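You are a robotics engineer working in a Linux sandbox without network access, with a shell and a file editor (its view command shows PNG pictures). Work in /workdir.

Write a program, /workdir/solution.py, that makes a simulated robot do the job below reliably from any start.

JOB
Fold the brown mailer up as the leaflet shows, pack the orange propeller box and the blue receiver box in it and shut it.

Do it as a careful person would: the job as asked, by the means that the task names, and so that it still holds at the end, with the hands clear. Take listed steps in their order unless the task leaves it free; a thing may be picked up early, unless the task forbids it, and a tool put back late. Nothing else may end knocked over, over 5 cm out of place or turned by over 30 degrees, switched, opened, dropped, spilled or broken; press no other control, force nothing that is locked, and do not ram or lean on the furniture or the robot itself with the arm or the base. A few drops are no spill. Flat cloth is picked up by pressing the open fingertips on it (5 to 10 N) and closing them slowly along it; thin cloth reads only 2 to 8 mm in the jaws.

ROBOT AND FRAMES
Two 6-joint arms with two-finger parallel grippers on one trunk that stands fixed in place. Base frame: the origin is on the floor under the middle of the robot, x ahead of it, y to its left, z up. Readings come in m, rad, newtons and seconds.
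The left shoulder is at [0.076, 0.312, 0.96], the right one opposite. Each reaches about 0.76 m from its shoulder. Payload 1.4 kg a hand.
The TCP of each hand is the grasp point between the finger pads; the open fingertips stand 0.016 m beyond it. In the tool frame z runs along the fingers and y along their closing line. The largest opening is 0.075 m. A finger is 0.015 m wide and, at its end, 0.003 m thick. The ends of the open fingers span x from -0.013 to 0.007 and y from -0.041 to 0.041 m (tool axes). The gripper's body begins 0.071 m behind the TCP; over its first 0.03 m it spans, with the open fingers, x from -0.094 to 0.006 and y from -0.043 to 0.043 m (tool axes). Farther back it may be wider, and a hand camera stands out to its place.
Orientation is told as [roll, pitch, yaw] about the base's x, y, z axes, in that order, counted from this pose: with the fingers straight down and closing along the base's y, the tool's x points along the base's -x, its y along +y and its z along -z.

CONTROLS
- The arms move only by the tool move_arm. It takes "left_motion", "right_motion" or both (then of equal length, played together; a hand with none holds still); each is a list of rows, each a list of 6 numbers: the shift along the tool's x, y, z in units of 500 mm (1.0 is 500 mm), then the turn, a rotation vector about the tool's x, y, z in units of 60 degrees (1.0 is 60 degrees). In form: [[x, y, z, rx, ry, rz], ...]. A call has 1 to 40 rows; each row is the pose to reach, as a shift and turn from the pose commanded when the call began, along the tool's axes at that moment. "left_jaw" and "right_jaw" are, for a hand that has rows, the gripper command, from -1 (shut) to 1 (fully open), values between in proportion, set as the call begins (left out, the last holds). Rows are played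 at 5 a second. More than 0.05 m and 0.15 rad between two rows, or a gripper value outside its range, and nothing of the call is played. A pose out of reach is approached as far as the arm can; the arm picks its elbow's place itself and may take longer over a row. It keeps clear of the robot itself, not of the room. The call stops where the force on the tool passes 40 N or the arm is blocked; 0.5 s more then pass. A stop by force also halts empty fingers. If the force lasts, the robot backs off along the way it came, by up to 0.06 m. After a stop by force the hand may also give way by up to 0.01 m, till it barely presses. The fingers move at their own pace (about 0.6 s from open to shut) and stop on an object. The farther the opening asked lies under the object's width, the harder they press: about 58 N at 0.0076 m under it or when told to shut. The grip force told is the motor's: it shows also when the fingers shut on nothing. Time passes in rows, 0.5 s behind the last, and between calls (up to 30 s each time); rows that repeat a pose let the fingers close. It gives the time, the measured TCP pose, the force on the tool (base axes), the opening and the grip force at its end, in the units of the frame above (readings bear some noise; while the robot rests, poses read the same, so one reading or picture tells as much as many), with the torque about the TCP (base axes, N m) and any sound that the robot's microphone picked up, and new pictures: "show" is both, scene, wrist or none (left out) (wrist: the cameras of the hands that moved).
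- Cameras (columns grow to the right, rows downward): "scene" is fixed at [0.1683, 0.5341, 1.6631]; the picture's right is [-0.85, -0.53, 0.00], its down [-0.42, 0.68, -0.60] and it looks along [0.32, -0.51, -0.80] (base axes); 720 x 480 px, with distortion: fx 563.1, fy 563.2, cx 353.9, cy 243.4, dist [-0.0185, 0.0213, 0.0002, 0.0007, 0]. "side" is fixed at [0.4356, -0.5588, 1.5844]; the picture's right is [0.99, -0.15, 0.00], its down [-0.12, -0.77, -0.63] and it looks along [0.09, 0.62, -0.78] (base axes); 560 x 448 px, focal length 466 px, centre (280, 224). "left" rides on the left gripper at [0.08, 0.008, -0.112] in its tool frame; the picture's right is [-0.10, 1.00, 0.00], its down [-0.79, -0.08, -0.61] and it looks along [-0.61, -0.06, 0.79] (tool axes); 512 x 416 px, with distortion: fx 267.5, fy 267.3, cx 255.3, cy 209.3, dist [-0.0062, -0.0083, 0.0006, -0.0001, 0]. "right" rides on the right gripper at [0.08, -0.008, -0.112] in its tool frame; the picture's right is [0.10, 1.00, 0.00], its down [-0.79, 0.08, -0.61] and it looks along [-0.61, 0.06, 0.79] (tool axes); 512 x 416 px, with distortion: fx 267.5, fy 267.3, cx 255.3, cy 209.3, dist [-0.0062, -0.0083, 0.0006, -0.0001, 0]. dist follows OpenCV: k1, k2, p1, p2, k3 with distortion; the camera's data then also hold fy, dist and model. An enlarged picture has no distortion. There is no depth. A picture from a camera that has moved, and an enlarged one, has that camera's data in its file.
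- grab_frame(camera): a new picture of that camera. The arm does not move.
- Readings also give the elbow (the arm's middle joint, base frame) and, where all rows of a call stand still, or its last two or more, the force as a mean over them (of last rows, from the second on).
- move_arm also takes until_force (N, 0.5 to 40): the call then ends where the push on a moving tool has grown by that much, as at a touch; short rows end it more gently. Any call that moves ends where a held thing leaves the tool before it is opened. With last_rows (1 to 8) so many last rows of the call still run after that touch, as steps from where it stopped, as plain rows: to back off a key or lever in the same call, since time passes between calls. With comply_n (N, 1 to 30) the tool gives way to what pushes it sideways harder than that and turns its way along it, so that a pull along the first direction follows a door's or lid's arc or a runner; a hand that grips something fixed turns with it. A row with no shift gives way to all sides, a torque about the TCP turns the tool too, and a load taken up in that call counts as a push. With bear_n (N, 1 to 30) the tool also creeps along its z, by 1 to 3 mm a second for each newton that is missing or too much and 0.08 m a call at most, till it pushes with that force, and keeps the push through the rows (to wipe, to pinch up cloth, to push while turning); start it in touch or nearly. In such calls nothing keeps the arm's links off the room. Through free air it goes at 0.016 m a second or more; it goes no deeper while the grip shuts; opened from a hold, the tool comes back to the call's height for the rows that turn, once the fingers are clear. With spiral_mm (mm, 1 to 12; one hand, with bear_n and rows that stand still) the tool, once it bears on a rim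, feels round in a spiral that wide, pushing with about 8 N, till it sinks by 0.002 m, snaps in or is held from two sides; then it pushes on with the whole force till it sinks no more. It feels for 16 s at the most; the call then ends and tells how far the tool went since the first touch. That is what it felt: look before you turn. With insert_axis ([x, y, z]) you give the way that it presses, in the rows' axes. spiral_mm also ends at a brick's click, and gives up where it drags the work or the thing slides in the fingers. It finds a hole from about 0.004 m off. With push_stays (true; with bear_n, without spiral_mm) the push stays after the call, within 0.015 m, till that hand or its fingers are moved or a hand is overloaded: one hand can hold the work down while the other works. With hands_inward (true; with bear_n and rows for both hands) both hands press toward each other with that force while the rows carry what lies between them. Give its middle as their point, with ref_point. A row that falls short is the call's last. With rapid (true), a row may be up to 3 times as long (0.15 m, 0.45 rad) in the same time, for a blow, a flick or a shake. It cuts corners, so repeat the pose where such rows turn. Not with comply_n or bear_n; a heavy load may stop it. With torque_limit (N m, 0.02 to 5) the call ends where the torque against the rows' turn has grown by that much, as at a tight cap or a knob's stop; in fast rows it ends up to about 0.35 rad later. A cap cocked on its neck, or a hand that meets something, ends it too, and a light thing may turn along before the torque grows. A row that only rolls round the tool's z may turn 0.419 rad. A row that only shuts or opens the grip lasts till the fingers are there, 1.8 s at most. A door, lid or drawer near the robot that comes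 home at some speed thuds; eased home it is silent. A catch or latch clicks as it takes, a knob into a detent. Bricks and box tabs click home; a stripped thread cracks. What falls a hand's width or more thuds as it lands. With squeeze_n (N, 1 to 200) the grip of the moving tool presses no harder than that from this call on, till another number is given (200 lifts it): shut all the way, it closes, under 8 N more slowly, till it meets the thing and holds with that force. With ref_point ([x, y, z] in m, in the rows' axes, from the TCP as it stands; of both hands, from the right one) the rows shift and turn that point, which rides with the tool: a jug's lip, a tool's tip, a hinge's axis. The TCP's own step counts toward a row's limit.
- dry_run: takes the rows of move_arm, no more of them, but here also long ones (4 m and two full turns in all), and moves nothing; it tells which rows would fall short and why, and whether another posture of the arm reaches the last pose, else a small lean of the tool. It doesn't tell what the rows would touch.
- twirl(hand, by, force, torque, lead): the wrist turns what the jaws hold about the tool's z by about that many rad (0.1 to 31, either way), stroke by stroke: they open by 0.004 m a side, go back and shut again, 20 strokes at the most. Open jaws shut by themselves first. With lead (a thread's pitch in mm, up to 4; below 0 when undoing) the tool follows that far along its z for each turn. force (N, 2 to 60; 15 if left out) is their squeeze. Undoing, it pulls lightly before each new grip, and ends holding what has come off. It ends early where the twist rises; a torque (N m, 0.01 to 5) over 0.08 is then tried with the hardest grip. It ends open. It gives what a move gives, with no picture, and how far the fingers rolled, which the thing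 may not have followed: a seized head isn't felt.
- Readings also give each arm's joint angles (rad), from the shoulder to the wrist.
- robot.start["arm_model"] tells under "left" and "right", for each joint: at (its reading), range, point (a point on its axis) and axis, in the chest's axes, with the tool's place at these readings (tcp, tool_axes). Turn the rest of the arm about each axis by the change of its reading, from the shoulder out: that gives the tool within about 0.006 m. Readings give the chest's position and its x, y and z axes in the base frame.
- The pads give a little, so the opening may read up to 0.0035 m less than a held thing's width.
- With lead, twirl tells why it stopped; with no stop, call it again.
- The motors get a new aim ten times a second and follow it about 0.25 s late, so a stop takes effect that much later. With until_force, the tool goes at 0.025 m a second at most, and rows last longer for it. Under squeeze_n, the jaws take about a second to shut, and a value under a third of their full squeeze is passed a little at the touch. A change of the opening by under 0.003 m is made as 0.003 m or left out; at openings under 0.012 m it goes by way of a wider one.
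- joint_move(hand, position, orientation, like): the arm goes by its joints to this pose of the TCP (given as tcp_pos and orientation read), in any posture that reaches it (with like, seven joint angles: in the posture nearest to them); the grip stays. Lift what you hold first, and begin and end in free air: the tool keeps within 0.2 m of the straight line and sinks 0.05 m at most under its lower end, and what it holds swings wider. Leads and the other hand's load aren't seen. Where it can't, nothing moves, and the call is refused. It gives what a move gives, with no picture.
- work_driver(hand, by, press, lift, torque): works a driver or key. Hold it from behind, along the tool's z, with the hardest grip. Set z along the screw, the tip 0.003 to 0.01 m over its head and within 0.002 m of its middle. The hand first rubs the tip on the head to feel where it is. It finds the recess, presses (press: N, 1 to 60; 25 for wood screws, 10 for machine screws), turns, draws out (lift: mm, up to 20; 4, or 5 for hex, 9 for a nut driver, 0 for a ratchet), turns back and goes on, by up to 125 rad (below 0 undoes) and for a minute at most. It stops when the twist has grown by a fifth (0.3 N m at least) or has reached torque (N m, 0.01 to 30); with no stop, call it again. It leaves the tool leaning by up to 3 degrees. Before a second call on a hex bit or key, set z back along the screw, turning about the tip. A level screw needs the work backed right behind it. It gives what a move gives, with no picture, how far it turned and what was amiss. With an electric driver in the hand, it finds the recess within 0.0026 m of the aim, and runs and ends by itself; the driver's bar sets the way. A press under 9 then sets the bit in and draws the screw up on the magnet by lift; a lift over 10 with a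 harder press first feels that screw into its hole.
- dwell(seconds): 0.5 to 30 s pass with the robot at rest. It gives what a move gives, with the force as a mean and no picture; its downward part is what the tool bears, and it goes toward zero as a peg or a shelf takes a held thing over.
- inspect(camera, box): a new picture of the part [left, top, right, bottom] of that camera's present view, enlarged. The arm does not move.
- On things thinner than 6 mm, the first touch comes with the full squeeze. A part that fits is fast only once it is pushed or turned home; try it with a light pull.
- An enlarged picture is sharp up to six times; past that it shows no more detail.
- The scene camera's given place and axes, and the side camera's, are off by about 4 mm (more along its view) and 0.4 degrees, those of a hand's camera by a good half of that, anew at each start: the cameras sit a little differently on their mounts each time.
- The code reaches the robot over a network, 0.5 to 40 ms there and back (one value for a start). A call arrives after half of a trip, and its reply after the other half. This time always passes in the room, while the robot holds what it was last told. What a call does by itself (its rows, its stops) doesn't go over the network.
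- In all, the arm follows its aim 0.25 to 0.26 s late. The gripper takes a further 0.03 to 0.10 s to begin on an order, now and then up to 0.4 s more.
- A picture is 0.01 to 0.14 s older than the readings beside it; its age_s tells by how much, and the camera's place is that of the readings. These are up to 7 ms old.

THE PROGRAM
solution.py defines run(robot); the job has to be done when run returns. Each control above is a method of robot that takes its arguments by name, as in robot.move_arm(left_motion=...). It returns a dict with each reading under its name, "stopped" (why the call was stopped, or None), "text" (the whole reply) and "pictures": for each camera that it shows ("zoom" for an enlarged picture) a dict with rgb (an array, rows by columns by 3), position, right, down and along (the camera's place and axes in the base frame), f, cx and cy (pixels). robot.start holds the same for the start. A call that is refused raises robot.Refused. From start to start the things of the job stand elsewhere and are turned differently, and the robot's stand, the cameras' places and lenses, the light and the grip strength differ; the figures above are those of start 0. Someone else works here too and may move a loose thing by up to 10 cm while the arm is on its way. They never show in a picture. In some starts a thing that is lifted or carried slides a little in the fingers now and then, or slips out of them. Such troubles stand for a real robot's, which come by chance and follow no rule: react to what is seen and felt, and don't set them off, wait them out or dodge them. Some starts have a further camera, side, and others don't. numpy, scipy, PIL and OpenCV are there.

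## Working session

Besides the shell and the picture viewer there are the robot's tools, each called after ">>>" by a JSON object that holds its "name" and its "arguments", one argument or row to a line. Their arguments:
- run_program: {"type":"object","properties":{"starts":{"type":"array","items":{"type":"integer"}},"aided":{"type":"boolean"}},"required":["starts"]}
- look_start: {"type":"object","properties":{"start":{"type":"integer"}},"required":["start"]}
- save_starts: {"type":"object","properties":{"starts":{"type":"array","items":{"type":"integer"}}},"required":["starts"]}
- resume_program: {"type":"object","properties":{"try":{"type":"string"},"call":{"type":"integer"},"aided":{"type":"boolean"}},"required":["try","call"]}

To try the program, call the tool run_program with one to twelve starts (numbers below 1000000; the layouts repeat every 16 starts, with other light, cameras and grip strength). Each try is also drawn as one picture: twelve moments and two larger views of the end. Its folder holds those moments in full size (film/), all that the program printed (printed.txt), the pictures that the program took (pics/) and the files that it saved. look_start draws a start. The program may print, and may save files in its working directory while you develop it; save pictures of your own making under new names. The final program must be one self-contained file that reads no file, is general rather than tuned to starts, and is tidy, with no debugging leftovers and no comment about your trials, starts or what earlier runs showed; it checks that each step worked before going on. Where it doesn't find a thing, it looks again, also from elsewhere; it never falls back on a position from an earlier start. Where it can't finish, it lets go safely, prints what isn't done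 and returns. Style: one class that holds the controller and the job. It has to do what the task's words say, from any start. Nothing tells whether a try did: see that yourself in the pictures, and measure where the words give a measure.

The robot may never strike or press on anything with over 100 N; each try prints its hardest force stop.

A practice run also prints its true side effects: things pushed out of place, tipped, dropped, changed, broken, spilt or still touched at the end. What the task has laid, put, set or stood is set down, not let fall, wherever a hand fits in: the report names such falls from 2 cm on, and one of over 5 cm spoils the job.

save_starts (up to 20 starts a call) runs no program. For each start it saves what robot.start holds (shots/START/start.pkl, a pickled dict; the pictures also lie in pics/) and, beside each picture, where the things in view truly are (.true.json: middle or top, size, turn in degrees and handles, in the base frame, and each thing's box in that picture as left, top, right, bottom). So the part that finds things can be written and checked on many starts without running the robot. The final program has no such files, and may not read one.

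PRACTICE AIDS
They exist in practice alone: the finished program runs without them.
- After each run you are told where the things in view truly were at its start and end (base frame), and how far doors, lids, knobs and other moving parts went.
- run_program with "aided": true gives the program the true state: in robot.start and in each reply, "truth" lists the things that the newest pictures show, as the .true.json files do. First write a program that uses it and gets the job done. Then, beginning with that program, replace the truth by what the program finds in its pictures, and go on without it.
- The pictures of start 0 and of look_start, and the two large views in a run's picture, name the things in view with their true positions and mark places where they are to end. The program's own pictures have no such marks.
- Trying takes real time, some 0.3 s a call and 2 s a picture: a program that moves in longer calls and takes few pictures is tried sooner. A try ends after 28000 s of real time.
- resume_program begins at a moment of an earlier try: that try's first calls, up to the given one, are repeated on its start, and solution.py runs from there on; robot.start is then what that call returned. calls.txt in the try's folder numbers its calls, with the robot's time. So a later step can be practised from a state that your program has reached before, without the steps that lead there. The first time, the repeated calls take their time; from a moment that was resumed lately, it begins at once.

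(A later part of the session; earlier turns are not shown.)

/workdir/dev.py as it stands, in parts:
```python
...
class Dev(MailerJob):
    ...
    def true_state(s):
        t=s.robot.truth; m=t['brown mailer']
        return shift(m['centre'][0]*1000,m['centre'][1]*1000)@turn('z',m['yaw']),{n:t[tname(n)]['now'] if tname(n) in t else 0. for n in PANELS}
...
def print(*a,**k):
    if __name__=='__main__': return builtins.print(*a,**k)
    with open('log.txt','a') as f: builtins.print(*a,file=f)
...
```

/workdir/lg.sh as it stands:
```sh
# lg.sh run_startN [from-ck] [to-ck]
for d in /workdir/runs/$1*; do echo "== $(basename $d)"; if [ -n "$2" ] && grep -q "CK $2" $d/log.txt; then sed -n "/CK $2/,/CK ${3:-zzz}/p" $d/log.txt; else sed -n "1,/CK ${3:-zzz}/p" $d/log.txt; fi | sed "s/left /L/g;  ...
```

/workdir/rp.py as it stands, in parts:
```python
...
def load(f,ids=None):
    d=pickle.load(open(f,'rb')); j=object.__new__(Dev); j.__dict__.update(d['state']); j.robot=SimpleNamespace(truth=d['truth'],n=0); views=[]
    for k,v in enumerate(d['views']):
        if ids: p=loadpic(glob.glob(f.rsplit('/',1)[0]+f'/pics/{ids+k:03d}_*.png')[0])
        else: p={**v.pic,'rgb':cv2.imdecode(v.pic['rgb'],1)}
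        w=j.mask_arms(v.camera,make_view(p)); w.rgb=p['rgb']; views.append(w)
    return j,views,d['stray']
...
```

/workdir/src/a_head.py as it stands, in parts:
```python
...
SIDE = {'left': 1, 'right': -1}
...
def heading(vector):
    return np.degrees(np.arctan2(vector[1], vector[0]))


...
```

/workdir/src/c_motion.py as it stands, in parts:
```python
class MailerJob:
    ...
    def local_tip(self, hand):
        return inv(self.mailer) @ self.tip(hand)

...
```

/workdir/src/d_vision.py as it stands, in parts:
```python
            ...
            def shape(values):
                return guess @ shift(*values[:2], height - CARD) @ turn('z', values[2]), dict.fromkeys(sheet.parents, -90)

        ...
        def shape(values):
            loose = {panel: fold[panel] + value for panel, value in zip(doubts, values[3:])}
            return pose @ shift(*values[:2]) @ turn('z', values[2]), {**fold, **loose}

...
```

>>> {"name": "run_program", "arguments": {
  "starts": [16,29,18,25,23,24,27,31],
  "aided": true
}}

```text
start 16: the program ran to its end; ended at 1281 s after 774 calls; force stops 0; side effects: none; picture: runs/088_start16/film.png
truly, at the start (base frame, m): brown mailer middle [0.483, 0.06, 0.741], turned -116.0 degrees; orange propeller box middle [0.571, 0.349, 0.748], turned -163.0 degrees; brown mailer inside top [0.487, 0.058, 0.742], turned -116.0 degrees; blue receiver box middle [0.527, -0.27, 0.748], turned 140.0 degrees; quadcopter motor middle [0.434, -0.42, 0.754], turned 30.0 degrees; quadcopter motor middle [0.434, -0.485, 0.754], turned -50.0 degrees; yellow flight battery middle [0.509, -0.415, 0.75], turned -78.0 degrees; arm middle [0.506, 0.705, 0.763], turned -140.0 degrees; orange propeller middle [0.589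, -0.415, 0.768], turned -95.0 degrees; scrap tray middle [0.569, 0.495, 0.755], turned -90.0 degrees; gold thumb nut middle [0.559, 0.696, 0.768], turned -90.0 degrees; blue propeller middle [0.644, -0.415, 0.768], turned -92.0 degrees; quadcopter frame middle [0.569, -0.656, 0.76], turned -90.0 degrees; brown mailer left front ear middle [0.46, 0.189, 0.741], turned to -0.0 degrees (shut 90.0, open 0.0)
truly, at the end (base frame, m): brown mailer middle [0.399, -0.025, 0.741], turned -94.0 degrees; orange propeller box middle [0.429, -0.027, 0.75], turned 87.0 degrees; brown mailer inside top [0.403, -0.025, 0.742], turned -94.0 degrees; blue receiver box middle [0.386, -0.022, 0.75], turned 86.0 degrees; quadcopter motor middle [0.434, -0.42, 0.754], turned 30.0 degrees; quadcopter motor middle [0.434, -0.485, 0.754], turned -50.0 degrees; brown mailer right wall top middle [0.393, -0.108, 0.798], turned to 87.8 degrees (shut 90.0, open 0.0); brown mailer right front ear middle [0.364, -0.106, 0.768], turned to 89.4 degrees (shut 90.0, open 0.0); brown mailer right outer wall middle [0.393, -0.111, 0.77], turned to 89.5 degrees (shut 90.0, open 0.0); yellow flight battery middle [0.509, -0.415, 0.75], turned -78.0 degrees; brown mailer right inner wall middle [0.394, -0.105, 0.77], turned to 91.5 degrees (shut 90.0, open 0.0); brown mailer right lid wing middle [0.394, -0.102, 0.775], turned to 89.0 degrees (shut 90.0, open 0.0); brown mailer left wall top middle [0.404, 0.059, 0.798], turned to 89.3 degrees (shut 90.0, open 0.0); brown mailer left front ear middle [0.375, 0.061, 0.768], turned to 89.4 degrees (shut 90.0, open 0.0); brown mailer left outer wall middle [0.404, 0.061, 0.77], turned to 89.5 degrees (shut 90.0, open 0.0); brown mailer left inner wall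 middle [0.404, 0.056, 0.77], turned to 90.0 degrees (shut 90.0, open 0.0)
truly, parts that move: brown mailer left front ear turns from 90 (shut) to 0 (open) degrees: -0 at the start, -14.9 to 150.2 on the way, 89.4 at the end; brown mailer right inner wall turns from 90 (shut) to 0 (open) degrees: -0 at the start, -0.2 to 111.2 on the way, 91.5 at the end; brown mailer front wall turns from 90 (shut) to 0 (open) degrees: 0 at the start, 0 to 145.2 on the way, 89.4 at the end; brown mailer left inner wall turns from 90 (shut) to 0 (open) degrees: -0 at the start, -0.9 to 108.6 on the way, 90 at the end; brown mailer left wall top turns from 90 (shut) to 0 (open) degrees: -0 at the start, -0 to 91 on the way, 89.3 at the end; brown mailer right wall top turns from 90 (shut) to 0 (open) degrees: -0 at the start, -4 to 103.5 on the way, 87.8 at the end; brown mailer left outer wall turns from 90 (shut) to 0 (open) degrees: -0 at the start, -2.5 to 91.8 on the way, 89.5 at the end; brown mailer left back ear turns from 90 (shut) to 0 (open) degrees: 0 at the start, -19.3 to 138.1 on the way, 89.5 at the end
OK

start 29: the program ran to its end; ended at 1292 s after 769 calls; force stops 0; side effects: none; picture: runs/088_start29/film.png
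truly, at the start (base frame, m): brown mailer middle [0.464, -0.135, 0.741], turned -177.0 degrees; orange propeller box middle [0.356, 0.14, 0.748], turned -14.0 degrees; brown mailer inside top [0.464, -0.139, 0.742], turned -177.0 degrees; blue receiver box middle [0.31, -0.366, 0.748], turned 97.0 degrees; brown mailer right front ear middle [0.355, -0.062, 0.741], turned to -0.0 degrees (shut 90.0, open 0.0); brown mailer right lid wing middle [0.373, -0.298, 0.741], turned to 0.0 degrees (shut 90.0, open 0.0); brown mailer right inner wall middle [0.289, -0.143, 0.741], turned to -0.0 degrees (shut 90.0, open 0.0); brown mailer right wall top middle [0.319, -0.142, 0.741], turned to -0.0 degrees (shut 90.0, open 0.0); brown mailer right back ear middle [0.362, -0.217, 0.741], turned to 0.0 degrees (shut 90.0, open 0.0); brown mailer right outer wall middle [0.349, -0.14, 0.741], turned to -0.0 degrees (shut 90.0, open 0.0); brown mailer front wall middle [0.46, -0.056, 0.741], turned to 0.0 degrees (shut 90.0, open 0.0); brown mailer lid middle [0.471, -0.292, 0.741], turned to -0.0 degrees (shut 90.0, open 0.0); brown mailer back wall middle [0.468, -0.214, 0.741], turned to -0.0 degrees (shut 90.0, open 0.0); brown mailer tuck flap middle [0.475, -0.368, 0.741], turned to -0.0 degrees (shut 90.0, open 0.0); quadcopter motor middle [0.284, -0.57, 0.754], turned 30.0 degrees; yellow flight battery middle [0.359, -0.565, 0.75], turned -78.0 degrees
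truly, at the end (base frame, m): brown mailer middle [0.425, -0.077, 0.741], turned -93.0 degrees; orange propeller box middle [0.454, -0.082, 0.75], turned -93.0 degrees; brown mailer inside top [0.429, -0.077, 0.742], turned -93.0 degrees; blue receiver box middle [0.412, -0.075, 0.75], turned 87.0 degrees; scrap tray middle [0.419, 0.345, 0.755], turned -90.0 degrees; brown mailer right wall top middle [0.421, -0.16, 0.798], turned to 90.0 degrees (shut 90.0, open 0.0); brown mailer right outer wall middle [0.421, -0.163, 0.77], turned to 89.5 degrees (shut 90.0, open 0.0); brown mailer right lid wing middle [0.421, -0.154, 0.775], turned to 89.0 degrees (shut 90.0, open 0.0); brown mailer right inner wall middle [0.421, -0.157, 0.77], turned to 89.3 degrees (shut 90.0, open 0.0); arm middle [0.356, 0.555, 0.763], turned -140.0 degrees; gold thumb nut middle [0.409, 0.546, 0.768], turned -90.0 degrees; quadcopter motor middle [0.284, -0.57, 0.754], turned 30.0 degrees; yellow flight battery middle [0.359, -0.565, 0.75], turned -78.0 degrees; brown mailer front wall middle [0.374, -0.074, 0.769], turned to 89.4 degrees (shut 90.0, open 0.0); brown mailer tuck flap middle [0.376, -0.074, 0.768], turned to 88.1 degrees (shut 90.0, open 0.0); brown mailer lid middle [0.426, -0.077, 0.796], turned to 91.4 degrees (shut 90.0, open 0.0)
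truly, parts that move: brown mailer right front ear turns from 90 (shut) to 0 (open) degrees: -0 at the start, -14.5 to 147 on the way, 89.4 at the end; brown mailer right lid wing turns from 90 (shut) to 0 (open) degrees: 0 at the start, 0 to 144.1 on the way, 89 at the end; brown mailer right inner wall turns from 90 (shut) to 0 (open) degrees: -0 at the start, -0 to 106.3 on the way, 89.3 at the end; brown mailer right wall top turns from 90 (shut) to 0 (open) degrees: -0 at the start, -1.4 to 103.6 on the way, 90 at the end; brown mailer right back ear turns from 90 (shut) to 0 (open) degrees: 0 at the start, -21.4 to 142.9 on the way, 89.4 at the end; brown mailer right outer wall turns from 90 (shut) to 0 (open) degrees: -0 at the start, -0.2 to 91.8 on the way, 89.5 at the end; brown mailer front wall turns from 90 (shut) to 0 (open) degrees: 0 at the start, -0.2 to 145 on the way, 89.4 at the end; brown mailer lid turns from 90 (shut) to 0 (open) degrees: -0 at the start, -59.3 to 91.5 on the way, 91.4 at the end
OK

start 18: the program ran to its end; ended at 1392 s after 830 calls; force stops 0; side effects: none; picture: runs/088_start18/film.png
truly, at the start (base frame, m): brown mailer middle [0.392, -0.06, 0.741], turned -84.0 degrees; orange propeller box middle [0.579, 0.179, 0.748], turned 143.0 degrees; brown mailer inside top [0.396, -0.06, 0.742], turned -84.0 degrees; blue receiver box middle [0.53, -0.328, 0.748], turned -76.0 degrees; quadcopter motor middle [0.334, -0.57, 0.754], turned 30.0 degrees; quadcopter motor middle [0.334, -0.635, 0.754], turned -50.0 degrees; yellow flight battery middle [0.409, -0.565, 0.75], turned -78.0 degrees; orange propeller middle [0.489, -0.565, 0.768], turned -95.0 degrees; arm middle [0.406, 0.555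, 0.763], turned -140.0 degrees; gold thumb nut middle [0.459, 0.546, 0.768], turned -90.0 degrees; blue propeller middle [0.544, -0.565, 0.768], turned -92.0 degrees; scrap tray middle [0.469, 0.345, 0.755], turned -90.0 degrees; long peg board middle [0.544, -0.565, 0.755], turned -90.0 degrees; top deck middle [0.459, 0.6, 0.766], turned -90.0 degrees; white aerial middle [0.599, -0.565, 0.79], turned -90.0 degrees; carbon bottom plate middle [0.459, 0.6, 0.754], turned -90.0 degrees
truly, at the end (base frame, m): brown mailer middle [0.404, -0.069, 0.741], turned -94.0 degrees; orange propeller box middle [0.432, -0.069, 0.75], turned 86.0 degrees; brown mailer inside top [0.408, -0.07, 0.742], turned -94.0 degrees; blue receiver box middle [0.39, -0.066, 0.75], turned -94.0 degrees; brown mailer right wall top middle [0.399, -0.153, 0.798], turned to 88.8 degrees (shut 90.0, open 0.0); scrap tray middle [0.469, 0.345, 0.755], turned -90.0 degrees; brown mailer right outer wall middle [0.399, -0.155, 0.77], turned to 89.5 degrees (shut 90.0, open 0.0); brown mailer right lid wing middle [0.399, -0.147, 0.775], turned to 89.0 degrees (shut 90.0, open 0.0); brown mailer right inner wall middle [0.399, -0.15, 0.77], turned to 90.5 degrees (shut 90.0, open 0.0); arm middle [0.406, 0.555, 0.763], turned -140.0 degrees; quadcopter motor middle [0.334, -0.57, 0.754], turned 30.0 degrees; brown mailer lid middle [0.404, -0.069, 0.796], turned to 91.1 degrees (shut 90.0, open 0.0); gold thumb nut middle [0.459, 0.546, 0.768], turned -90.0 degrees; brown mailer front wall middle [0.353, -0.066, 0.769], turned to 89.2 degrees (shut 90.0, open 0.0); brown mailer tuck flap middle [0.355, -0.066, 0.768], turned to 88.4 degrees (shut 90.0, open 0.0); yellow flight battery middle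 [0.409, -0.565, 0.75], turned -78.0 degrees
truly, parts that move: brown mailer right inner wall turns from 90 (shut) to 0 (open) degrees: -0 at the start, -0.3 to 107.5 on the way, 90.5 at the end; brown mailer right front ear turns from 90 (shut) to 0 (open) degrees: -0 at the start, -13.2 to 150.5 on the way, 89.4 at the end; brown mailer right wall top turns from 90 (shut) to 0 (open) degrees: -0 at the start, -0.8 to 103 on the way, 88.8 at the end; brown mailer right outer wall turns from 90 (shut) to 0 (open) degrees: -0 at the start, -0.2 to 92.2 on the way, 89.5 at the end; brown mailer left inner wall turns from 90 (shut) to 0 (open) degrees: -0 at the start, -0.4 to 108.2 on the way, 84.9 at the end; brown mailer right back ear turns from 90 (shut) to 0 (open) degrees: 0 at the start, -22.7 to 143.1 on the way, 89.4 at the end; brown mailer left wall top turns from 90 (shut) to 0 (open) degrees: -0 at the start, -0.1 to 94.6 on the way, 94.4 at the end; brown mailer left back ear turns from 90 (shut) to 0 (open) degrees: 0 at the start, -22.7 to 140.7 on the way, 90.1 at the end
OK

start 25: the program ran to its end; ended at 1424 s after 841 calls; force stops 0; side effects: none; picture: runs/088_start25/film.png
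truly, at the start (base frame, m): brown mailer middle [0.463, -0.127, 0.741], turned -128.0 degrees; orange propeller box middle [0.339, 0.097, 0.748], turned -4.0 degrees; brown mailer inside top [0.466, -0.129, 0.742], turned -128.0 degrees; blue receiver box middle [0.401, -0.369, 0.748], turned 176.0 degrees; brown mailer right inner wall middle [0.356, -0.266, 0.741], turned to -0.0 degrees (shut 90.0, open 0.0); brown mailer right wall top middle [0.374, -0.242, 0.741], turned to -0.0 degrees (shut 90.0, open 0.0); brown mailer right outer wall middle [0.393, -0.217, 0.741], turned to -0.0 degrees (shut 90.0, open 0.0); brown mailer right front ear middle [0.337, -0.163, 0.741], turned to -0.0 degrees (shut 90.0, open 0.0); brown mailer right back ear middle [0.46, -0.258, 0.741], turned to 0.0 degrees (shut 90.0, open 0.0); brown mailer front wall middle [0.401, -0.078, 0.741], turned to 0.0 degrees (shut 90.0, open 0.0); brown mailer left front ear middle [0.466, 0.004, 0.741], turned to -0.0 degrees (shut 90.0, open 0.0); brown mailer right lid wing middle [0.529, -0.302, 0.741], turned to 0.0 degrees (shut 90.0, open 0.0); brown mailer back wall middle [0.526, -0.176, 0.741], turned to -0.0 degrees (shut 90.0, open 0.0); quadcopter motor middle [0.334, -0.57, 0.754], turned 30.0 degrees; brown mailer left outer wall middle [0.533, -0.036, 0.741], turned to -0.0 degrees (shut 90.0, open 0.0); yellow flight battery middle [0.409, -0.565, 0.75], turned -78.0 degrees
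truly, at the end (base frame, m): brown mailer middle [0.407, -0.066, 0.741], turned -95.0 degrees; orange propeller box middle [0.436, -0.07, 0.75], turned -96.0 degrees; brown mailer inside top [0.411, -0.066, 0.742], turned -95.0 degrees; blue receiver box middle [0.394, -0.064, 0.75], turned -95.0 degrees; brown mailer right wall top middle [0.399, -0.149, 0.798], turned to 87.7 degrees (shut 90.0, open 0.0); scrap tray middle [0.469, 0.345, 0.755], turned -90.0 degrees; brown mailer right outer wall middle [0.399, -0.152, 0.77], turned to 89.5 degrees (shut 90.0, open 0.0); brown mailer right lid wing middle [0.399, -0.143, 0.775], turned to 89.0 degrees (shut 90.0, open 0.0); brown mailer right inner wall middle [0.399, -0.146, 0.77], turned to 91.5 degrees (shut 90.0, open 0.0); arm middle [0.406, 0.555, 0.763], turned -140.0 degrees; quadcopter motor middle [0.334, -0.57, 0.754], turned 30.0 degrees; gold thumb nut middle [0.459, 0.546, 0.768], turned -90.0 degrees; yellow flight battery middle [0.409, -0.565, 0.75], turned -78.0 degrees; brown mailer lid middle [0.407, -0.066, 0.796], turned to 91.2 degrees (shut 90.0, open 0.0); brown mailer front wall middle [0.356, -0.061, 0.769], turned to 89.2 degrees (shut 90.0, open 0.0); brown mailer tuck flap middle [0.358, -0.061, 0.768], turned to 88.4 degrees (shut 90.0, open 0.0)
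truly, parts that move: brown mailer right inner wall turns from 90 (shut) to 0 (open) degrees: -0 at the start, -0.9 to 110.1 on the way, 91.5 at the end; brown mailer right wall top turns from 90 (shut) to 0 (open) degrees: -0 at the start, -1 to 103.2 on the way, 87.7 at the end; brown mailer right outer wall turns from 90 (shut) to 0 (open) degrees: -0 at the start, -0.3 to 91.5 on the way, 89.5 at the end; brown mailer right front ear turns from 90 (shut) to 0 (open) degrees: -0 at the start, -17.3 to 145.2 on the way, 89.4 at the end; brown mailer right back ear turns from 90 (shut) to 0 (open) degrees: 0 at the start, -19.4 to 146 on the way, 89.5 at the end; brown mailer front wall turns from 90 (shut) to 0 (open) degrees: 0 at the start, -0.5 to 145.6 on the way, 89.2 at the end; brown mailer left front ear turns from 90 (shut) to 0 (open) degrees: -0 at the start, -17.3 to 145.2 on the way, 89.4 at the end; brown mailer right lid wing turns from 90 (shut) to 0 (open) degrees: 0 at the start, -0.1 to 145.1 on the way, 89 at the end
OK

start 23: the program ran to its end; ended at 1230 s after 752 calls; force stops 0; side effects: none; picture: runs/088_start23/film.png
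truly, at the start (base frame, m): brown mailer middle [0.337, 0.014, 0.741], turned 175.0 degrees; orange propeller box middle [0.365, 0.201, 0.748], turned -11.0 degrees; brown mailer inside top [0.337, 0.01, 0.742], turned 175.0 degrees; blue receiver box middle [0.405, -0.324, 0.748], turned 57.0 degrees; quadcopter motor middle [0.234, -0.47, 0.754], turned 30.0 degrees; yellow flight battery middle [0.309, -0.465, 0.75], turned -78.0 degrees; quadcopter motor middle [0.234, -0.535, 0.754], turned -50.0 degrees; orange propeller middle [0.389, -0.465, 0.768], turned -95.0 degrees; brown mailer front wall middle [0.344, 0.093, 0.741], turned to 0.0 degrees (shut 90.0, open 0.0); brown mailer right front ear middle [0.239, 0.101, 0.741], turned to -0.0 degrees (shut 90.0, open 0.0); brown mailer right outer wall middle [0.223, 0.024, 0.741], turned to -0.0 degrees (shut 90.0, open 0.0); blue propeller middle [0.444, -0.465, 0.768], turned -92.0 degrees; brown mailer left front ear middle [0.449, 0.082, 0.741], turned to -0.0 degrees (shut 90.0, open 0.0); brown mailer right wall top middle [0.192, 0.027, 0.741], turned to -0.0 degrees (shut 90.0, open 0.0); white aerial middle [0.499, -0.465, 0.79], turned -90.0 degrees; brown mailer right inner wall middle [0.162, 0.03, 0.741], turned to -0.0 degrees (shut 90.0, open 0.0)
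truly, at the end (base frame, m): brown mailer middle [0.401, -0.022, 0.741], turned -94.0 degrees; orange propeller box middle [0.431, -0.027, 0.75], turned -94.0 degrees; blue receiver box middle [0.386, -0.023, 0.75], turned 88.0 degrees; yellow flight battery middle [0.309, -0.465, 0.75], turned -78.0 degrees; scrap tray middle [0.369, 0.445, 0.755], turned -90.0 degrees; orange propeller middle [0.389, -0.465, 0.768], turned -95.0 degrees; quadcopter motor middle [0.234, -0.47, 0.754], turned 30.0 degrees; blue propeller middle [0.444, -0.465, 0.768], turned -92.0 degrees; long peg board middle [0.444, -0.465, 0.755], turned -90.0 degrees; white aerial middle [0.499, -0.465, 0.79], turned -90.0 degrees; brown mailer right wall top middle [0.395, -0.106, 0.798], turned to 87.8 degrees (shut 90.0, open 0.0); quadcopter motor middle [0.234, -0.535, 0.754], turned -50.0 degrees; brown mailer right front ear middle [0.366, -0.104, 0.768], turned to 89.4 degrees (shut 90.0, open 0.0); brown mailer right outer wall middle [0.395, -0.108, 0.77], turned to 89.5 degrees (shut 90.0, open 0.0); brown mailer right inner wall middle [0.395, -0.103, 0.77], turned to 91.4 degrees (shut 90.0, open 0.0); brown mailer right lid wing middle [0.395, -0.1, 0.775], turned to 89.0 degrees (shut 90.0, open 0.0)
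truly, parts that move: brown mailer front wall turns from 90 (shut) to 0 (open) degrees: 0 at the start, 0 to 147.3 on the way, 89.3 at the end; brown mailer right front ear turns from 90 (shut) to 0 (open) degrees: -0 at the start, -22.5 to 149.2 on the way, 89.4 at the end; brown mailer right outer wall turns from 90 (shut) to 0 (open) degrees: -0 at the start, -0.2 to 92.7 on the way, 89.5 at the end; brown mailer left front ear turns from 90 (shut) to 0 (open) degrees: -0 at the start, -22.5 to 147.6 on the way, 89.4 at the end; brown mailer right wall top turns from 90 (shut) to 0 (open) degrees: -0 at the start, -1.6 to 103.6 on the way, 87.8 at the end; brown mailer right inner wall turns from 90 (shut) to 0 (open) degrees: -0 at the start, -0 to 107.8 on the way, 91.4 at the end; brown mailer tuck flap turns from 90 (shut) to 0 (open) degrees: -0 at the start, -0 to 129.9 on the way, 88.3 at the end; brown mailer lid turns from 90 (shut) to 0 (open) degrees: -0 at the start, -59.5 to 91.3 on the way, 91.2 at the end
OK

start 24: the program ran to its end; ended at 1394 s after 840 calls; force stops 0; side effects: none; picture: runs/088_start24/film.png
truly, at the start (base frame, m): brown mailer middle [0.391, -0.023, 0.741], turned -159.0 degrees; orange propeller box middle [0.323, 0.196, 0.748], turned 96.0 degrees; brown mailer inside top [0.393, -0.027, 0.742], turned -159.0 degrees; blue receiver box middle [0.336, -0.42, 0.748], turned 20.0 degrees; brown mailer right lid wing middle [0.356, -0.207, 0.741], turned to 0.0 degrees (shut 90.0, open 0.0); brown mailer right back ear middle [0.321, -0.134, 0.741], turned to 0.0 degrees (shut 90.0, open 0.0); brown mailer lid middle [0.448, -0.17, 0.741], turned to -0.0 degrees (shut 90.0, open 0.0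); brown mailer right front ear middle [0.265, 0.012, 0.741], turned to -0.0 degrees (shut 90.0, open 0.0); brown mailer tuck flap middle [0.475, -0.241, 0.741], turned to -0.0 degrees (shut 90.0, open 0.0); brown mailer back wall middle [0.42, -0.097, 0.741], turned to -0.0 degrees (shut 90.0, open 0.0); brown mailer right wall top middle [0.256, -0.075, 0.741], turned to -0.0 degrees (shut 90.0, open 0.0); brown mailer front wall middle [0.363, 0.051, 0.741], turned to 0.0 degrees (shut 90.0, open 0.0); brown mailer right outer wall middle [0.284, -0.064, 0.741], turned to -0.0 degrees (shut 90.0, open 0.0); brown mailer right inner wall middle [0.228, -0.086, 0.741], turned to -0.0 degrees (shut 90.0, open 0.0); brown mailer left lid wing middle [0.54, -0.136, 0.741], turned to 0.0 degrees (shut 90.0, open 0.0); brown mailer left front ear middle [0.462, 0.087, 0.741], turned to -0.0 degrees (shut 90.0, open 0.0)
truly, at the end (base frame, m): brown mailer middle [0.405, -0.07, 0.741], turned -93.0 degrees; orange propeller box middle [0.435, -0.074, 0.75], turned 88.0 degrees; blue receiver box middle [0.393, -0.068, 0.75], turned 88.0 degrees; scrap tray middle [0.419, 0.345, 0.755], turned -90.0 degrees; brown mailer right wall top middle [0.401, -0.154, 0.798], turned to 89.0 degrees (shut 90.0, open 0.0); brown mailer right front ear middle [0.372, -0.152, 0.768], turned to 89.4 degrees (shut 90.0, open 0.0); brown mailer right outer wall middle [0.401, -0.156, 0.77], turned to 89.5 degrees (shut 90.0, open 0.0); brown mailer right lid wing middle [0.401, -0.148, 0.775], turned to 89.0 degrees (shut 90.0, open 0.0); brown mailer right inner wall middle [0.401, -0.151, 0.77], turned to 90.3 degrees (shut 90.0, open 0.0); arm middle [0.356, 0.555, 0.763], turned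 -140.0 degrees; brown mailer right back ear middle [0.429, -0.155, 0.767], turned to 89.5 degrees (shut 90.0, open 0.0); gold thumb nut middle [0.409, 0.546, 0.768], turned -90.0 degrees; quadcopter motor middle [0.284, -0.57, 0.754], turned 30.0 degrees; yellow flight battery middle [0.359, -0.565, 0.75], turned -78.0 degrees; brown mailer lid middle [0.405, -0.07, 0.796], turned to 91.2 degrees (shut 90.0, open 0.0); brown mailer front wall middle [0.354, -0.068, 0.769], turned to 89.3 degrees (shut 90.0, open 0.0)
truly, parts that move: brown mailer right lid wing turns from 90 (shut) to 0 (open) degrees: 0 at the start, 0 to 141.7 on the way, 89 at the end; brown mailer right back ear turns from 90 (shut) to 0 (open) degrees: 0 at the start, -24.7 to 138.1 on the way, 89.5 at the end; brown mailer lid turns from 90 (shut) to 0 (open) degrees: -0 at the start, -61.2 to 91.3 on the way, 91.2 at the end; brown mailer right front ear turns from 90 (shut) to 0 (open) degrees: -0 at the start, -13 to 152.3 on the way, 89.4 at the end; brown mailer tuck flap turns from 90 (shut) to 0 (open) degrees: -0 at the start, -0 to 126.1 on the way, 88.3 at the end; brown mailer back wall turns from 90 (shut) to 0 (open) degrees: -0 at the start, -0.6 to 150.9 on the way, 91.1 at the end; brown mailer right wall top turns from 90 (shut) to 0 (open) degrees: -0 at the start, -0 to 103.6 on the way, 89 at the end; brown mailer front wall turns from 90 (shut) to 0 (open) degrees: 0 at the start, 0 to 144.3 on the way, 89.3 at the end
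OK

start 27: the program ran to its end; ended at 1327 s after 793 calls; force stops 0; side effects: spares mailer flap is still touched; picture: runs/088_start27/film.png
truly, at the start (base frame, m): brown mailer middle [0.299, -0.056, 0.741], turned -106.0 degrees; orange propeller box middle [0.447, 0.141, 0.748], turned 97.0 degrees; brown mailer inside top [0.303, -0.057, 0.742], turned -106.0 degrees; blue receiver box middle [0.309, -0.406, 0.748], turned 24.0 degrees; brown mailer left front ear middle [0.253, 0.067, 0.741], turned to -0.0 degrees (shut 90.0, open 0.0); brown mailer left outer wall middle [0.33, 0.054, 0.741], turned to -0.0 degrees (shut 90.0, open 0.0); brown mailer front wall middle [0.223, -0.035, 0.741], turned to 0.0 degrees (shut 90.0, open 0.0); brown mailer left wall top middle [0.338, 0.084, 0.741], turned to -0.0 degrees (shut 90.0, open 0.0); brown mailer left inner wall middle [0.346, 0.113, 0.741], turned to -0.0 degrees (shut 90.0, open 0.0); brown mailer left back ear middle [0.403, 0.025, 0.741], turned to 0.0 degrees (shut 90.0, open 0.0); brown mailer right inner wall middle [0.252, -0.225, 0.741], turned to -0.0 degrees (shut 90.0, open 0.0); brown mailer right wall top middle [0.26, -0.196, 0.741], turned to -0.0 degrees (shut 90.0, open 0.0); brown mailer back wall middle [0.376, -0.077, 0.741], turned to -0.0 degrees (shut 90.0, open 0.0); brown mailer right back ear middle [0.346, -0.179, 0.741], turned to 0.0 degrees (shut 90.0, open 0.0); brown mailer right outer wall middle [0.269, -0.166, 0.741], turned to -0.0 degrees (shut 90.0, open 0.0); brown mailer right front ear middle [0.196, -0.137, 0.741], turned to -0.0 degrees (shut 90.0, open 0.0)
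truly, at the end (base frame, m): brown mailer middle [0.442, 0.269, 0.741], turned -159.0 degrees; orange propeller box middle [0.426, 0.245, 0.75], turned 22.0 degrees; brown mailer inside top [0.443, 0.266, 0.742], turned -159.0 degrees; blue receiver box middle [0.39, 0.278, 0.75], turned 22.0 degrees; brown mailer tuck flap middle [0.452, 0.242, 0.9], turned to 86.0 degrees (shut 90.0, open 0.0); brown mailer lid middle [0.461, 0.22, 0.848], turned to -1.5 degrees (shut 90.0, open 0.0); brown mailer right lid wing middle [0.374, 0.208, 0.85], turned to 69.2 degrees (shut 90.0, open 0.0); brown mailer left lid wing middle [0.526, 0.267, 0.85], turned to 88.2 degrees (shut 90.0, open 0.0); brown mailer right wall top middle [0.364, 0.239, 0.798], turned to 88.7 degrees (shut 90.0, open 0.0); brown mailer front wall middle [0.424, 0.317, 0.769], turned to 89.5 degrees (shut 90.0, open 0.0); brown mailer left wall top middle [0.52, 0.299, 0.798], turned to 78.9 degrees (shut 90.0, open 0.0); brown mailer back wall middle [0.46, 0.221, 0.77], turned to 89.6 degrees (shut 90.0, open 0.0); brown mailer right inner wall middle [0.366, 0.24, 0.77], turned to 90.6 degrees (shut 90.0, open 0.0); brown mailer right outer wall middle [0.362, 0.239, 0.77], turned to 89.5 degrees (shut 90.0, open 0.0); brown mailer left inner wall middle [0.518, 0.298, 0.771], turned to 100.3 degrees (shut 90.0, open 0.0); brown mailer left outer wall middle [0.522, 0.3, 0.77], turned to 89.6 degrees (shut 90.0, open 0.0)
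truly, parts that move: brown mailer left front ear turns from 90 (shut) to 0 (open) degrees: -0 at the start, -21.7 to 147.6 on the way, 90.1 at the end; brown mailer left outer wall turns from 90 (shut) to 0 (open) degrees: -0 at the start, -0.2 to 92.8 on the way, 89.6 at the end; brown mailer front wall turns from 90 (shut) to 0 (open) degrees: 0 at the start, 0 to 147 on the way, 89.5 at the end; brown mailer left wall top turns from 90 (shut) to 0 (open) degrees: -0 at the start, -1.4 to 96.8 on the way, 78.9 at the end; brown mailer left inner wall turns from 90 (shut) to 0 (open) degrees: -0 at the start, -0.2 to 107.7 on the way, 100.3 at the end; brown mailer left back ear turns from 90 (shut) to 0 (open) degrees: 0 at the start, -22.8 to 142.2 on the way, 90.1 at the end; brown mailer right inner wall turns from 90 (shut) to 0 (open) degrees: -0 at the start, -0.1 to 107.8 on the way, 90.6 at the end; brown mailer right wall top turns from 90 (shut) to 0 (open) degrees: -0 at the start, -1.2 to 103.2 on the way, 88.7 at the end
UNFINISHED shut the mailer is not to be seen

start 31: the program ran to its end; ended at 1309 s after 781 calls; force stops 0; side effects: none; picture: runs/088_start31/film.png
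truly, at the start (base frame, m): brown mailer middle [0.451, 0.067, 0.741], turned -89.0 degrees; orange propeller box middle [0.656, 0.296, 0.748], turned -115.0 degrees; brown mailer inside top [0.455, 0.067, 0.742], turned -89.0 degrees; blue receiver box middle [0.52, -0.239, 0.748], turned 134.0 degrees; arm middle [0.456, 0.656, 0.763], turned -140.0 degrees; quadcopter motor middle [0.384, -0.47, 0.754], turned 30.0 degrees; quadcopter motor middle [0.384, -0.535, 0.754], turned -50.0 degrees; gold thumb nut middle [0.509, 0.646, 0.768], turned -90.0 degrees; yellow flight battery middle [0.459, -0.465, 0.75], turned -78.0 degrees; scrap tray middle [0.519, 0.445, 0.755], turned -90.0 degrees; top deck middle [0.509, 0.7, 0.766], turned -90.0 degrees; arm middle [0.455, 0.745, 0.763], turned 140.0 degrees; carbon bottom plate middle [0.509, 0.7, 0.754], turned -90.0 degrees; orange propeller middle [0.539, -0.465, 0.768], turned -95.0 degrees; gold thumb nut middle [0.509, 0.754, 0.768], turned -90.0 degrees; arm middle [0.562, 0.656, 0.763], turned -40.0 degrees
truly, at the end (base frame, m): brown mailer middle [0.409, -0.023, 0.741], turned -95.0 degrees; orange propeller box middle [0.439, -0.021, 0.75], turned -94.0 degrees; blue receiver box middle [0.396, -0.021, 0.75], turned -94.0 degrees; quadcopter motor middle [0.384, -0.47, 0.754], turned 30.0 degrees; yellow flight battery middle [0.459, -0.465, 0.75], turned -78.0 degrees; brown mailer right wall top middle [0.402, -0.106, 0.798], turned to 89.8 degrees (shut 90.0, open 0.0); quadcopter motor middle [0.384, -0.535, 0.754], turned -50.0 degrees; brown mailer right outer wall middle [0.402, -0.108, 0.77], turned to 89.5 degrees (shut 90.0, open 0.0); brown mailer right inner wall middle [0.402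, -0.103, 0.77], turned to 89.5 degrees (shut 90.0, open 0.0); brown mailer right lid wing middle [0.403, -0.1, 0.775], turned to 89.0 degrees (shut 90.0, open 0.0); scrap tray middle [0.519, 0.445, 0.755], turned -90.0 degrees; orange propeller middle [0.539, -0.465, 0.768], turned -95.0 degrees; brown mailer left wall top middle [0.416, 0.061, 0.798], turned to 89.1 degrees (shut 90.0, open 0.0); brown mailer left front ear middle [0.387, 0.063, 0.768], turned to 89.4 degrees (shut 90.0, open 0.0); brown mailer left outer wall middle [0.416, 0.063, 0.77], turned to 89.5 degrees (shut 90.0, open 0.0); brown mailer left inner wall middle [0.416, 0.058, 0.77], turned to 90.1 degrees (shut 90.0, open 0.0)
truly, parts that move: brown mailer left front ear turns from 90 (shut) to 0 (open) degrees: -0 at the start, -13.3 to 147.6 on the way, 89.4 at the end; brown mailer left inner wall turns from 90 (shut) to 0 (open) degrees: -0 at the start, -0.2 to 107.4 on the way, 90.1 at the end; brown mailer left wall top turns from 90 (shut) to 0 (open) degrees: -0 at the start, -0.1 to 90.9 on the way, 89.1 at the end; brown mailer left outer wall turns from 90 (shut) to 0 (open) degrees: -0 at the start, -0.2 to 92.5 on the way, 89.5 at the end; brown mailer right inner wall turns from 90 (shut) to 0 (open) degrees: -0 at the start, -0.4 to 107.3 on the way, 89.5 at the end; brown mailer front wall turns from 90 (shut) to 0 (open) degrees: 0 at the start, 0 to 144.4 on the way, 89.4 at the end; brown mailer left back ear turns from 90 (shut) to 0 (open) degrees: 0 at the start, -17.8 to 140.6 on the way, 89.5 at the end; brown mailer left lid wing turns from 90 (shut) to 0 (open) degrees: 0 at the start, 0 to 144.1 on the way, 89 at the end
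OK
```

```bash
cd /workdir; sh lg.sh 088_start27 raise_sides; for s in 16 29 18 25 23 24 31; do echo $s; grep -E "INTERR|WARN|STOP|FAR|moved|NOTE|DRY" runs/088_start$s/log.txt | cut -c1-170; done
```

```text
== 088_start27
CK raise_sides 442 t 777.5
454 levelled | 87,84,88,71 | -1,4,1,0
468 levelled | 87,84,88,85 | -1,4,1,0
484 shut l -83,2,17 e 0,2,0 F 2,2,-1 w 6 | 90,73,108,90,90,88,85 | -1,5,1,0
489 z7 l -84,2,16 e -1,2,6 F -1,0,8 w 6 | 90,73,108 | -1,5,1,0
492 z11 l -84,2,15 e -1,2,9 F -1,-1,14 w 6 | 90,73,107 | -1,5,1,0
SOUND 494 , [-0.0004, 0.0, 1.0]] heard: click
495 z15 l -84,2,13 e -1,2,11 F -2,-3,18 w 6 | 90,89,92 | -1,5,1,0
500 off l -84,2,84 e 1,0,-1 F 0,0,-1 w 30 | 90,88,91,89,89,88,88 | -1,5,1,0
504 look eci 0.55 [ 0.8 -4. ] -1 {Ltop: 5}
518 look ic 0.57 [ 1.7 -2.9] 0 {Ltop: 5}
528 shut r 84,3,20 e 1,3,3 F -1,1,7 w 6 | 90,72,108,90,90,88,88 | -1,4,0,0
531 z7 r 84,3,19 e 1,3,6 F 1,-3,14 w 6 | 90,74,107 | -1,4,0,0
SOUND 532 -0.0007, 0.0002, 1.0]] heard: click
533 z11 r 85,4,16 e 2,4,7 F 2,-4,18 w 6 | 90,89,91 | -1,4,0,0
536 off r 87,3,87 e 2,-1,-1 F 0,0,-1 w 30 | 90,89,90,89,89,89,89 | -1,4,1,0
540 look ic 0.58 [ 1.6 -3.7] -1 {Ltop: 5}
CK roll_sides 540 t 906.0
545 packed orange 0,0,0
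550 box orange 68.58 0.41 [-1.5 -1.9] 0
553 box orange 67.50 0.32 [-2.2 -0.6] 1
555 above orange l -298,77,38 e -1,1,2 F 1,0,1 w 74 box 13,-1,27 tilt 0
557 at orange l -297,76,5 e -1,0,1 F 1,0,0 w 74 box -3,0,-2 tilt 0
559 gripped orange l -297,76,5 e 0,0,1 F 0,0,2 w 36 box -4,0,-3 tilt 0
561 over orange l -1,7,78 e -1,1,1 F 0,-1,0 w 36 box 0,5,-6 tilt 1
563 down orange l 0,6,5 e 0,0,0 F 0,0,1 w 36 box -1,5,-6 tilt 0
568 pushed l -1,10,9 e -1,-1,1 F 0,-1,1 w 0
573 packed orange 121,117,98
577 packed blue 0,0,0
582 box blue 89.51 0.45 [-2.2 -2.4] 2
585 box blue 67.27 0.38 [-1.8 -4.7] 1
587 above blue r 323,-120,47 e 2,0,0 F 0,-1,0 w 75 box 15,7,36 tilt 0
589 at blue r 331,-132,5 e 0,0,1 F 0,-2,12 w 75 box 0,8,-3 tilt 0
591 gripped blue r 331,-132,5 e 0,0,1 F -1,-1,9 w 64 box 0,5,-3 tilt 0
593 over blue r 2,-20,79 e 2,0,1 F 1,-1,0 w 64 box -5,0,-4 tilt 1
596 down blue r 2,-6,6 e 2,-4,0 F 0,-1,2 w 64 box -4,2,-4 tilt 0
602 packed blue 64,63,98
CK pack 602 t 1001.4
{blue: (1,-11,2, 180), orange: (0,31,2, 180)}
618 pinched l -17,47,194 e 1,1,1 F -1,-2,2 w 1 | -2,10 | -1,4,1,0
620 stood l -18,43,188 e 0,2,2 F 0,1,3 w 1 | -5,34 | -1,4,1,1
629 borne l -16,51,184 e 2,10,11 F -2,1,5 w 1 | -12,44 | 0,4,1,0
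636 wing off | 87,-13,45 | 0,4,1,0
647 pinched r 19,60,190 e 1,0,0 F 0,-1,0 w 1 | -10,25 | -1,4,0,0
649 stood r 20,43,188 e 2,2,2 F 0,0,1 w 1 | -5,33 | -1,4,0,0
656 borne r 18,52,185 e 0,11,11 F -1,1,5 w 1 | -12,43 | -2,4,0,0
664 wing off | 88,-12,43 | -2,4,0,0
CK fold_wings 670 t 1134.9
{blue: (0,-12,2, 180), orange: (0,31,2, 180)}
675 pinched r 20,61,190 e 2,1,0 F 0,-1,0 w 1 | -11,25 | -2,4,0,0
677 stood r 19,43,188 e 1,1,2 F 1,1,2 w 1 | -5,33 | -2,4,0,0
685 borne r 18,52,184 e 0,11,11 F 1,1,4 w 1 | -13,45 | -3,4,0,0
690 bent r 18,60,163 e 0,1,8 F 1,-1,2 w 1 | -19,96 | -4,4,0,5
CK fold_tuck 698 t 1181.9
{blue: (0,-11,2, 180), orange: (0,31,2, 180)}
717 look ic 0.51 [ 2.  -3.9] 0 {Ltop: -6, Linner: 5}
720 bow r 2,-3,117 e 2,-6,2 F 0,0,1 w 60 | 32,92 | -1,4,0,0
723 look eci 0.38 [ 1.2 -3.3] 0 {Ltop: -6, Linner: 5}
729 look eci 0.38 [ 1.3 -3.2] 0 {Ltop: -6, Linner: 5}
729 along 35
734 wedged r 1,2,112 e 1,-2,2 F 1,-2,1 w 40 | 32,122 | -1,2,0,0
739 moved -32,-28,-9 [work_through, shut, sight_lid]
739 look eci 0.04 [165.3 -20.1] -7 {lid: 42, tuck: 53, Ltop: 8, Linner: -8, Lwing: -7, Rwing: 18}
745 look eci 0.08 [ 66.  -10.1] -8 {lid: 35, tuck: -6, Ltop: 9, Linner: -8, Rwing: 21}
745 INTERRUPTED the mailer is not to be seen [shut:1540, sight_lid:1336, look:730]
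753 look eic 0.02 [232.8 155.8] 14 {lid: 78, tuck: 27, Ltop: 11, Linner: -10, Lwing: -31, Rwing: 18}
760 look eici 0.09 [ 56.6 -10.3] 28 {lid: -22, tuck: 60, Ltop: 11, Linner: -10, Rwing: 48}
765 look eici 0.11 [ 2.9 -9.4] 40 {lid: -7, tuck: 38, Ltop: 11, Linner: -10, Lwing: -10}
773 look eici 0.14 [ 1.7 30.7] 3 {lid: 17, tuck: -18, Ltop: 11, Linner: -10, Rwing: 56}
778 look eici 0.26 [ 2.8 25.4] 0 {lid: 14, tuck: -16, Ltop: 11, Linner: -10, Lwing: -14}
786 look eici 0.26 [ 2.7 23.3] 0 {lid: 13, tuck: -14, Ltop: 11, Linner: -10, Lwing: 20}
789 look ei 0.23 [ 3.1 50.4] -1 {lid: 22, tuck: -19, Ltop: 11, Linner: -10, Lwing: 17, Rwing: -13}
793 look ei 0.25 [ 3.  57.1] -1 {lid: 25, tuck: -21, Ltop: 11, Linner: -10, Lwing: 14, Rwing: -15}
UNFINISHED the mailer is not to be seen
{front: 90, back: 90, tuck: 86, Lfront ear: 90, Lback ear: 90, Louter: 90, Ltop: 79, Linner: 100, Lwing: 88, Rfront ear: 89, Rback ear: 89, Router: 90
16
347 moved -8,6,0 ['fold_ears', 'hold_floor', 'hold']
427 moved -8,7,0 ['raise_sides', 'hold_floor', 'hold']
29
222 moved -3,9,-1 ['raise_back', 'fold_back', 'hold']
365 moved 11,8,0 ['fold_ears', 'hold_floor', 'hold']
498 moved 11,6,0 ['roll_sides', 'hold_floor', 'hold']
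WARN 532 ['left'] {'gap': 999.0, 'shelf': -16.92, 'slack': 0.48}
WARN 534 ['left'] {'gap': 999.0, 'shelf': 1.7, 'slack': 0.55}
585 moved 1,13,0 ['<lambda>', 'packed', 'watch']
18
170 moved 0,-16,0 ['raise_front', 'lift_edge', 'watch']
425 moved 7,6,0 ['fold_ears', 'hold_floor', 'hold']
25
FAR 131 left [-4.6 23.4 11.9] [-0.  4. 10.]
463 moved 8,8,0 ['fold_ears', 'hold_floor', 'hold']
WARN 625 ['left'] {'gap': 999.0, 'shelf': -24.56, 'slack': 0.41}
WARN 627 ['left'] {'gap': 999.0, 'shelf': 1.7, 'slack': 0.49}
23
125 moved -2,-13,0 ['raise_front', 'lift_edge', 'watch']
FAR 194 right [ -2.8 -18.6   7.4] [ 0. -4.  8.]
STOP 376 stopped in row 19 (right hand): the held thing left the tool; the commanded pose is now the measured one
398 moved -9,6,0 ['raise_sides', 'hold_floor', 'hold']
STOP 407 stopped in row 18 (left hand): the held thing left the tool; the commanded pose is now the measured one
572 moved -1,10,-2 ['<lambda>', 'packed', 'watch']
STOP 706 stopped in row 1 (right hand): the held thing left the tool; the commanded pose is now the measured one
24
573 moved 8,6,0 ['roll_sides', 'hold_floor', 'hold']
31
FAR 549 left [ 11.3  -4.5 -29.3] [ 0. -0. -1.]
```

View /workdir/runs/088_start27/film.png

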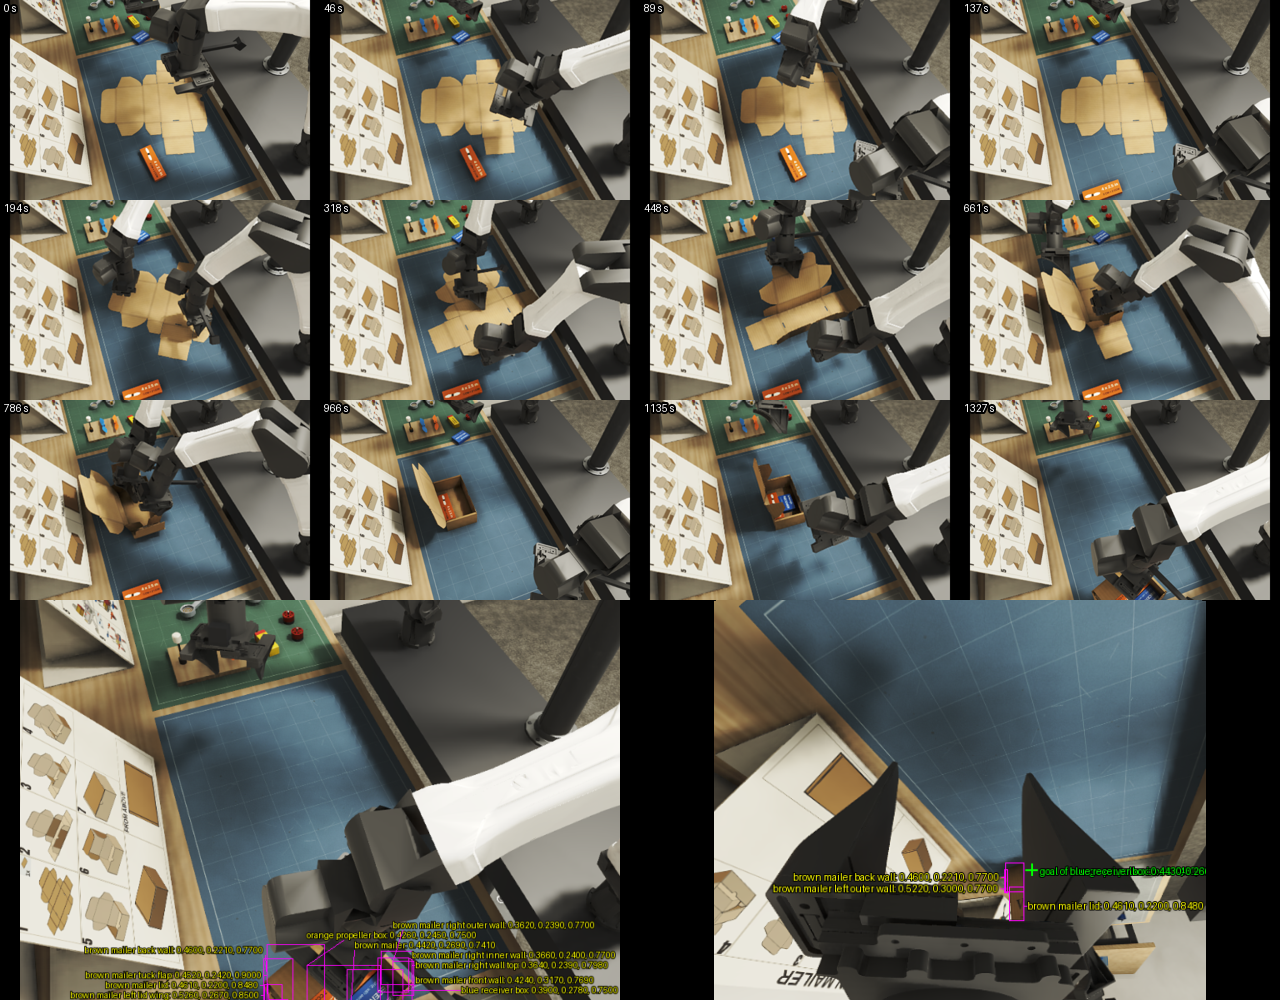

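```bash
cd /workdir && sed -n '728,746p' runs/088_start27/calls.txt | tr '\n' ';'; python - <<'E'
exec(open('rp.py').read())
ims=[]
for n in (729,739,745):
    j,views,st=load(f'runs/088_start27/look_{n}.pkl'); M,f=j.true_state()
    print(n,M[:2,3],heading(M[:,0]),j.mailer[:2,3],{k:round(f[k]) for k in('lid','tuck','left wing','right wing','left top')},[ (h,j.local_tip(h)[:3,3]) for h in SIDE])
    ims+=[cv2.resize(v.rgb,(440,int(440*v.rgb.shape[0]/v.rgb.shape[1]))) for v in views]
csheet(ims,3,'v/a.png')
E
```

```text
728 1223.2 s inspect;729 1223.2 s inspect;730 1228.6 s move_arm;731 1229.5 s move_arm;732 1230.9 s move_arm;733 1232.3 s move_arm;734 1232.4 s inspect;735 1233.5 s move_arm;736 1236.5 s move_arm;737 1236.5 s grab_frame;738 1236.5 s inspect;739 1236.5 s inspect;740 1239.0 s grab_frame;741 1239.0 s inspect;742 1239.0 s inspect;743 1244.5 s grab_frame;744 1244.5 s inspect;745 1244.5 s inspect;746 1250.5 s move_arm;729 [406. -70.] -92.0 [402.6 -71. ] {'lid': 33, 'tuck': 92, 'left wing': 88, 'right wing': 86, 'left top': 96} [('left', array([-65.4, -43.3,  51.1])), ('right', array([  2. ,  -3.2, 117. ]))]
739 [407. 125.] -94.0 [402.7 -71.2] {'lid': -11, 'tuck': 80, 'left wing': 89, 'right wing': 68, 'left top': 82} [('left', array([-213.7,  -69. ,  167.2])), ('right', array([ -1.8,   2.5, 110.6]))]
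745 [407. 125.] -94.0 [405.3  51.7] {'lid': -11, 'tuck': 80, 'left wing': 88, 'right wing': 69, 'left top': 81} [('left', array([-69. , -90.1, 167.2])), ('right', array([115.8,  35.9, 110.6]))]
```

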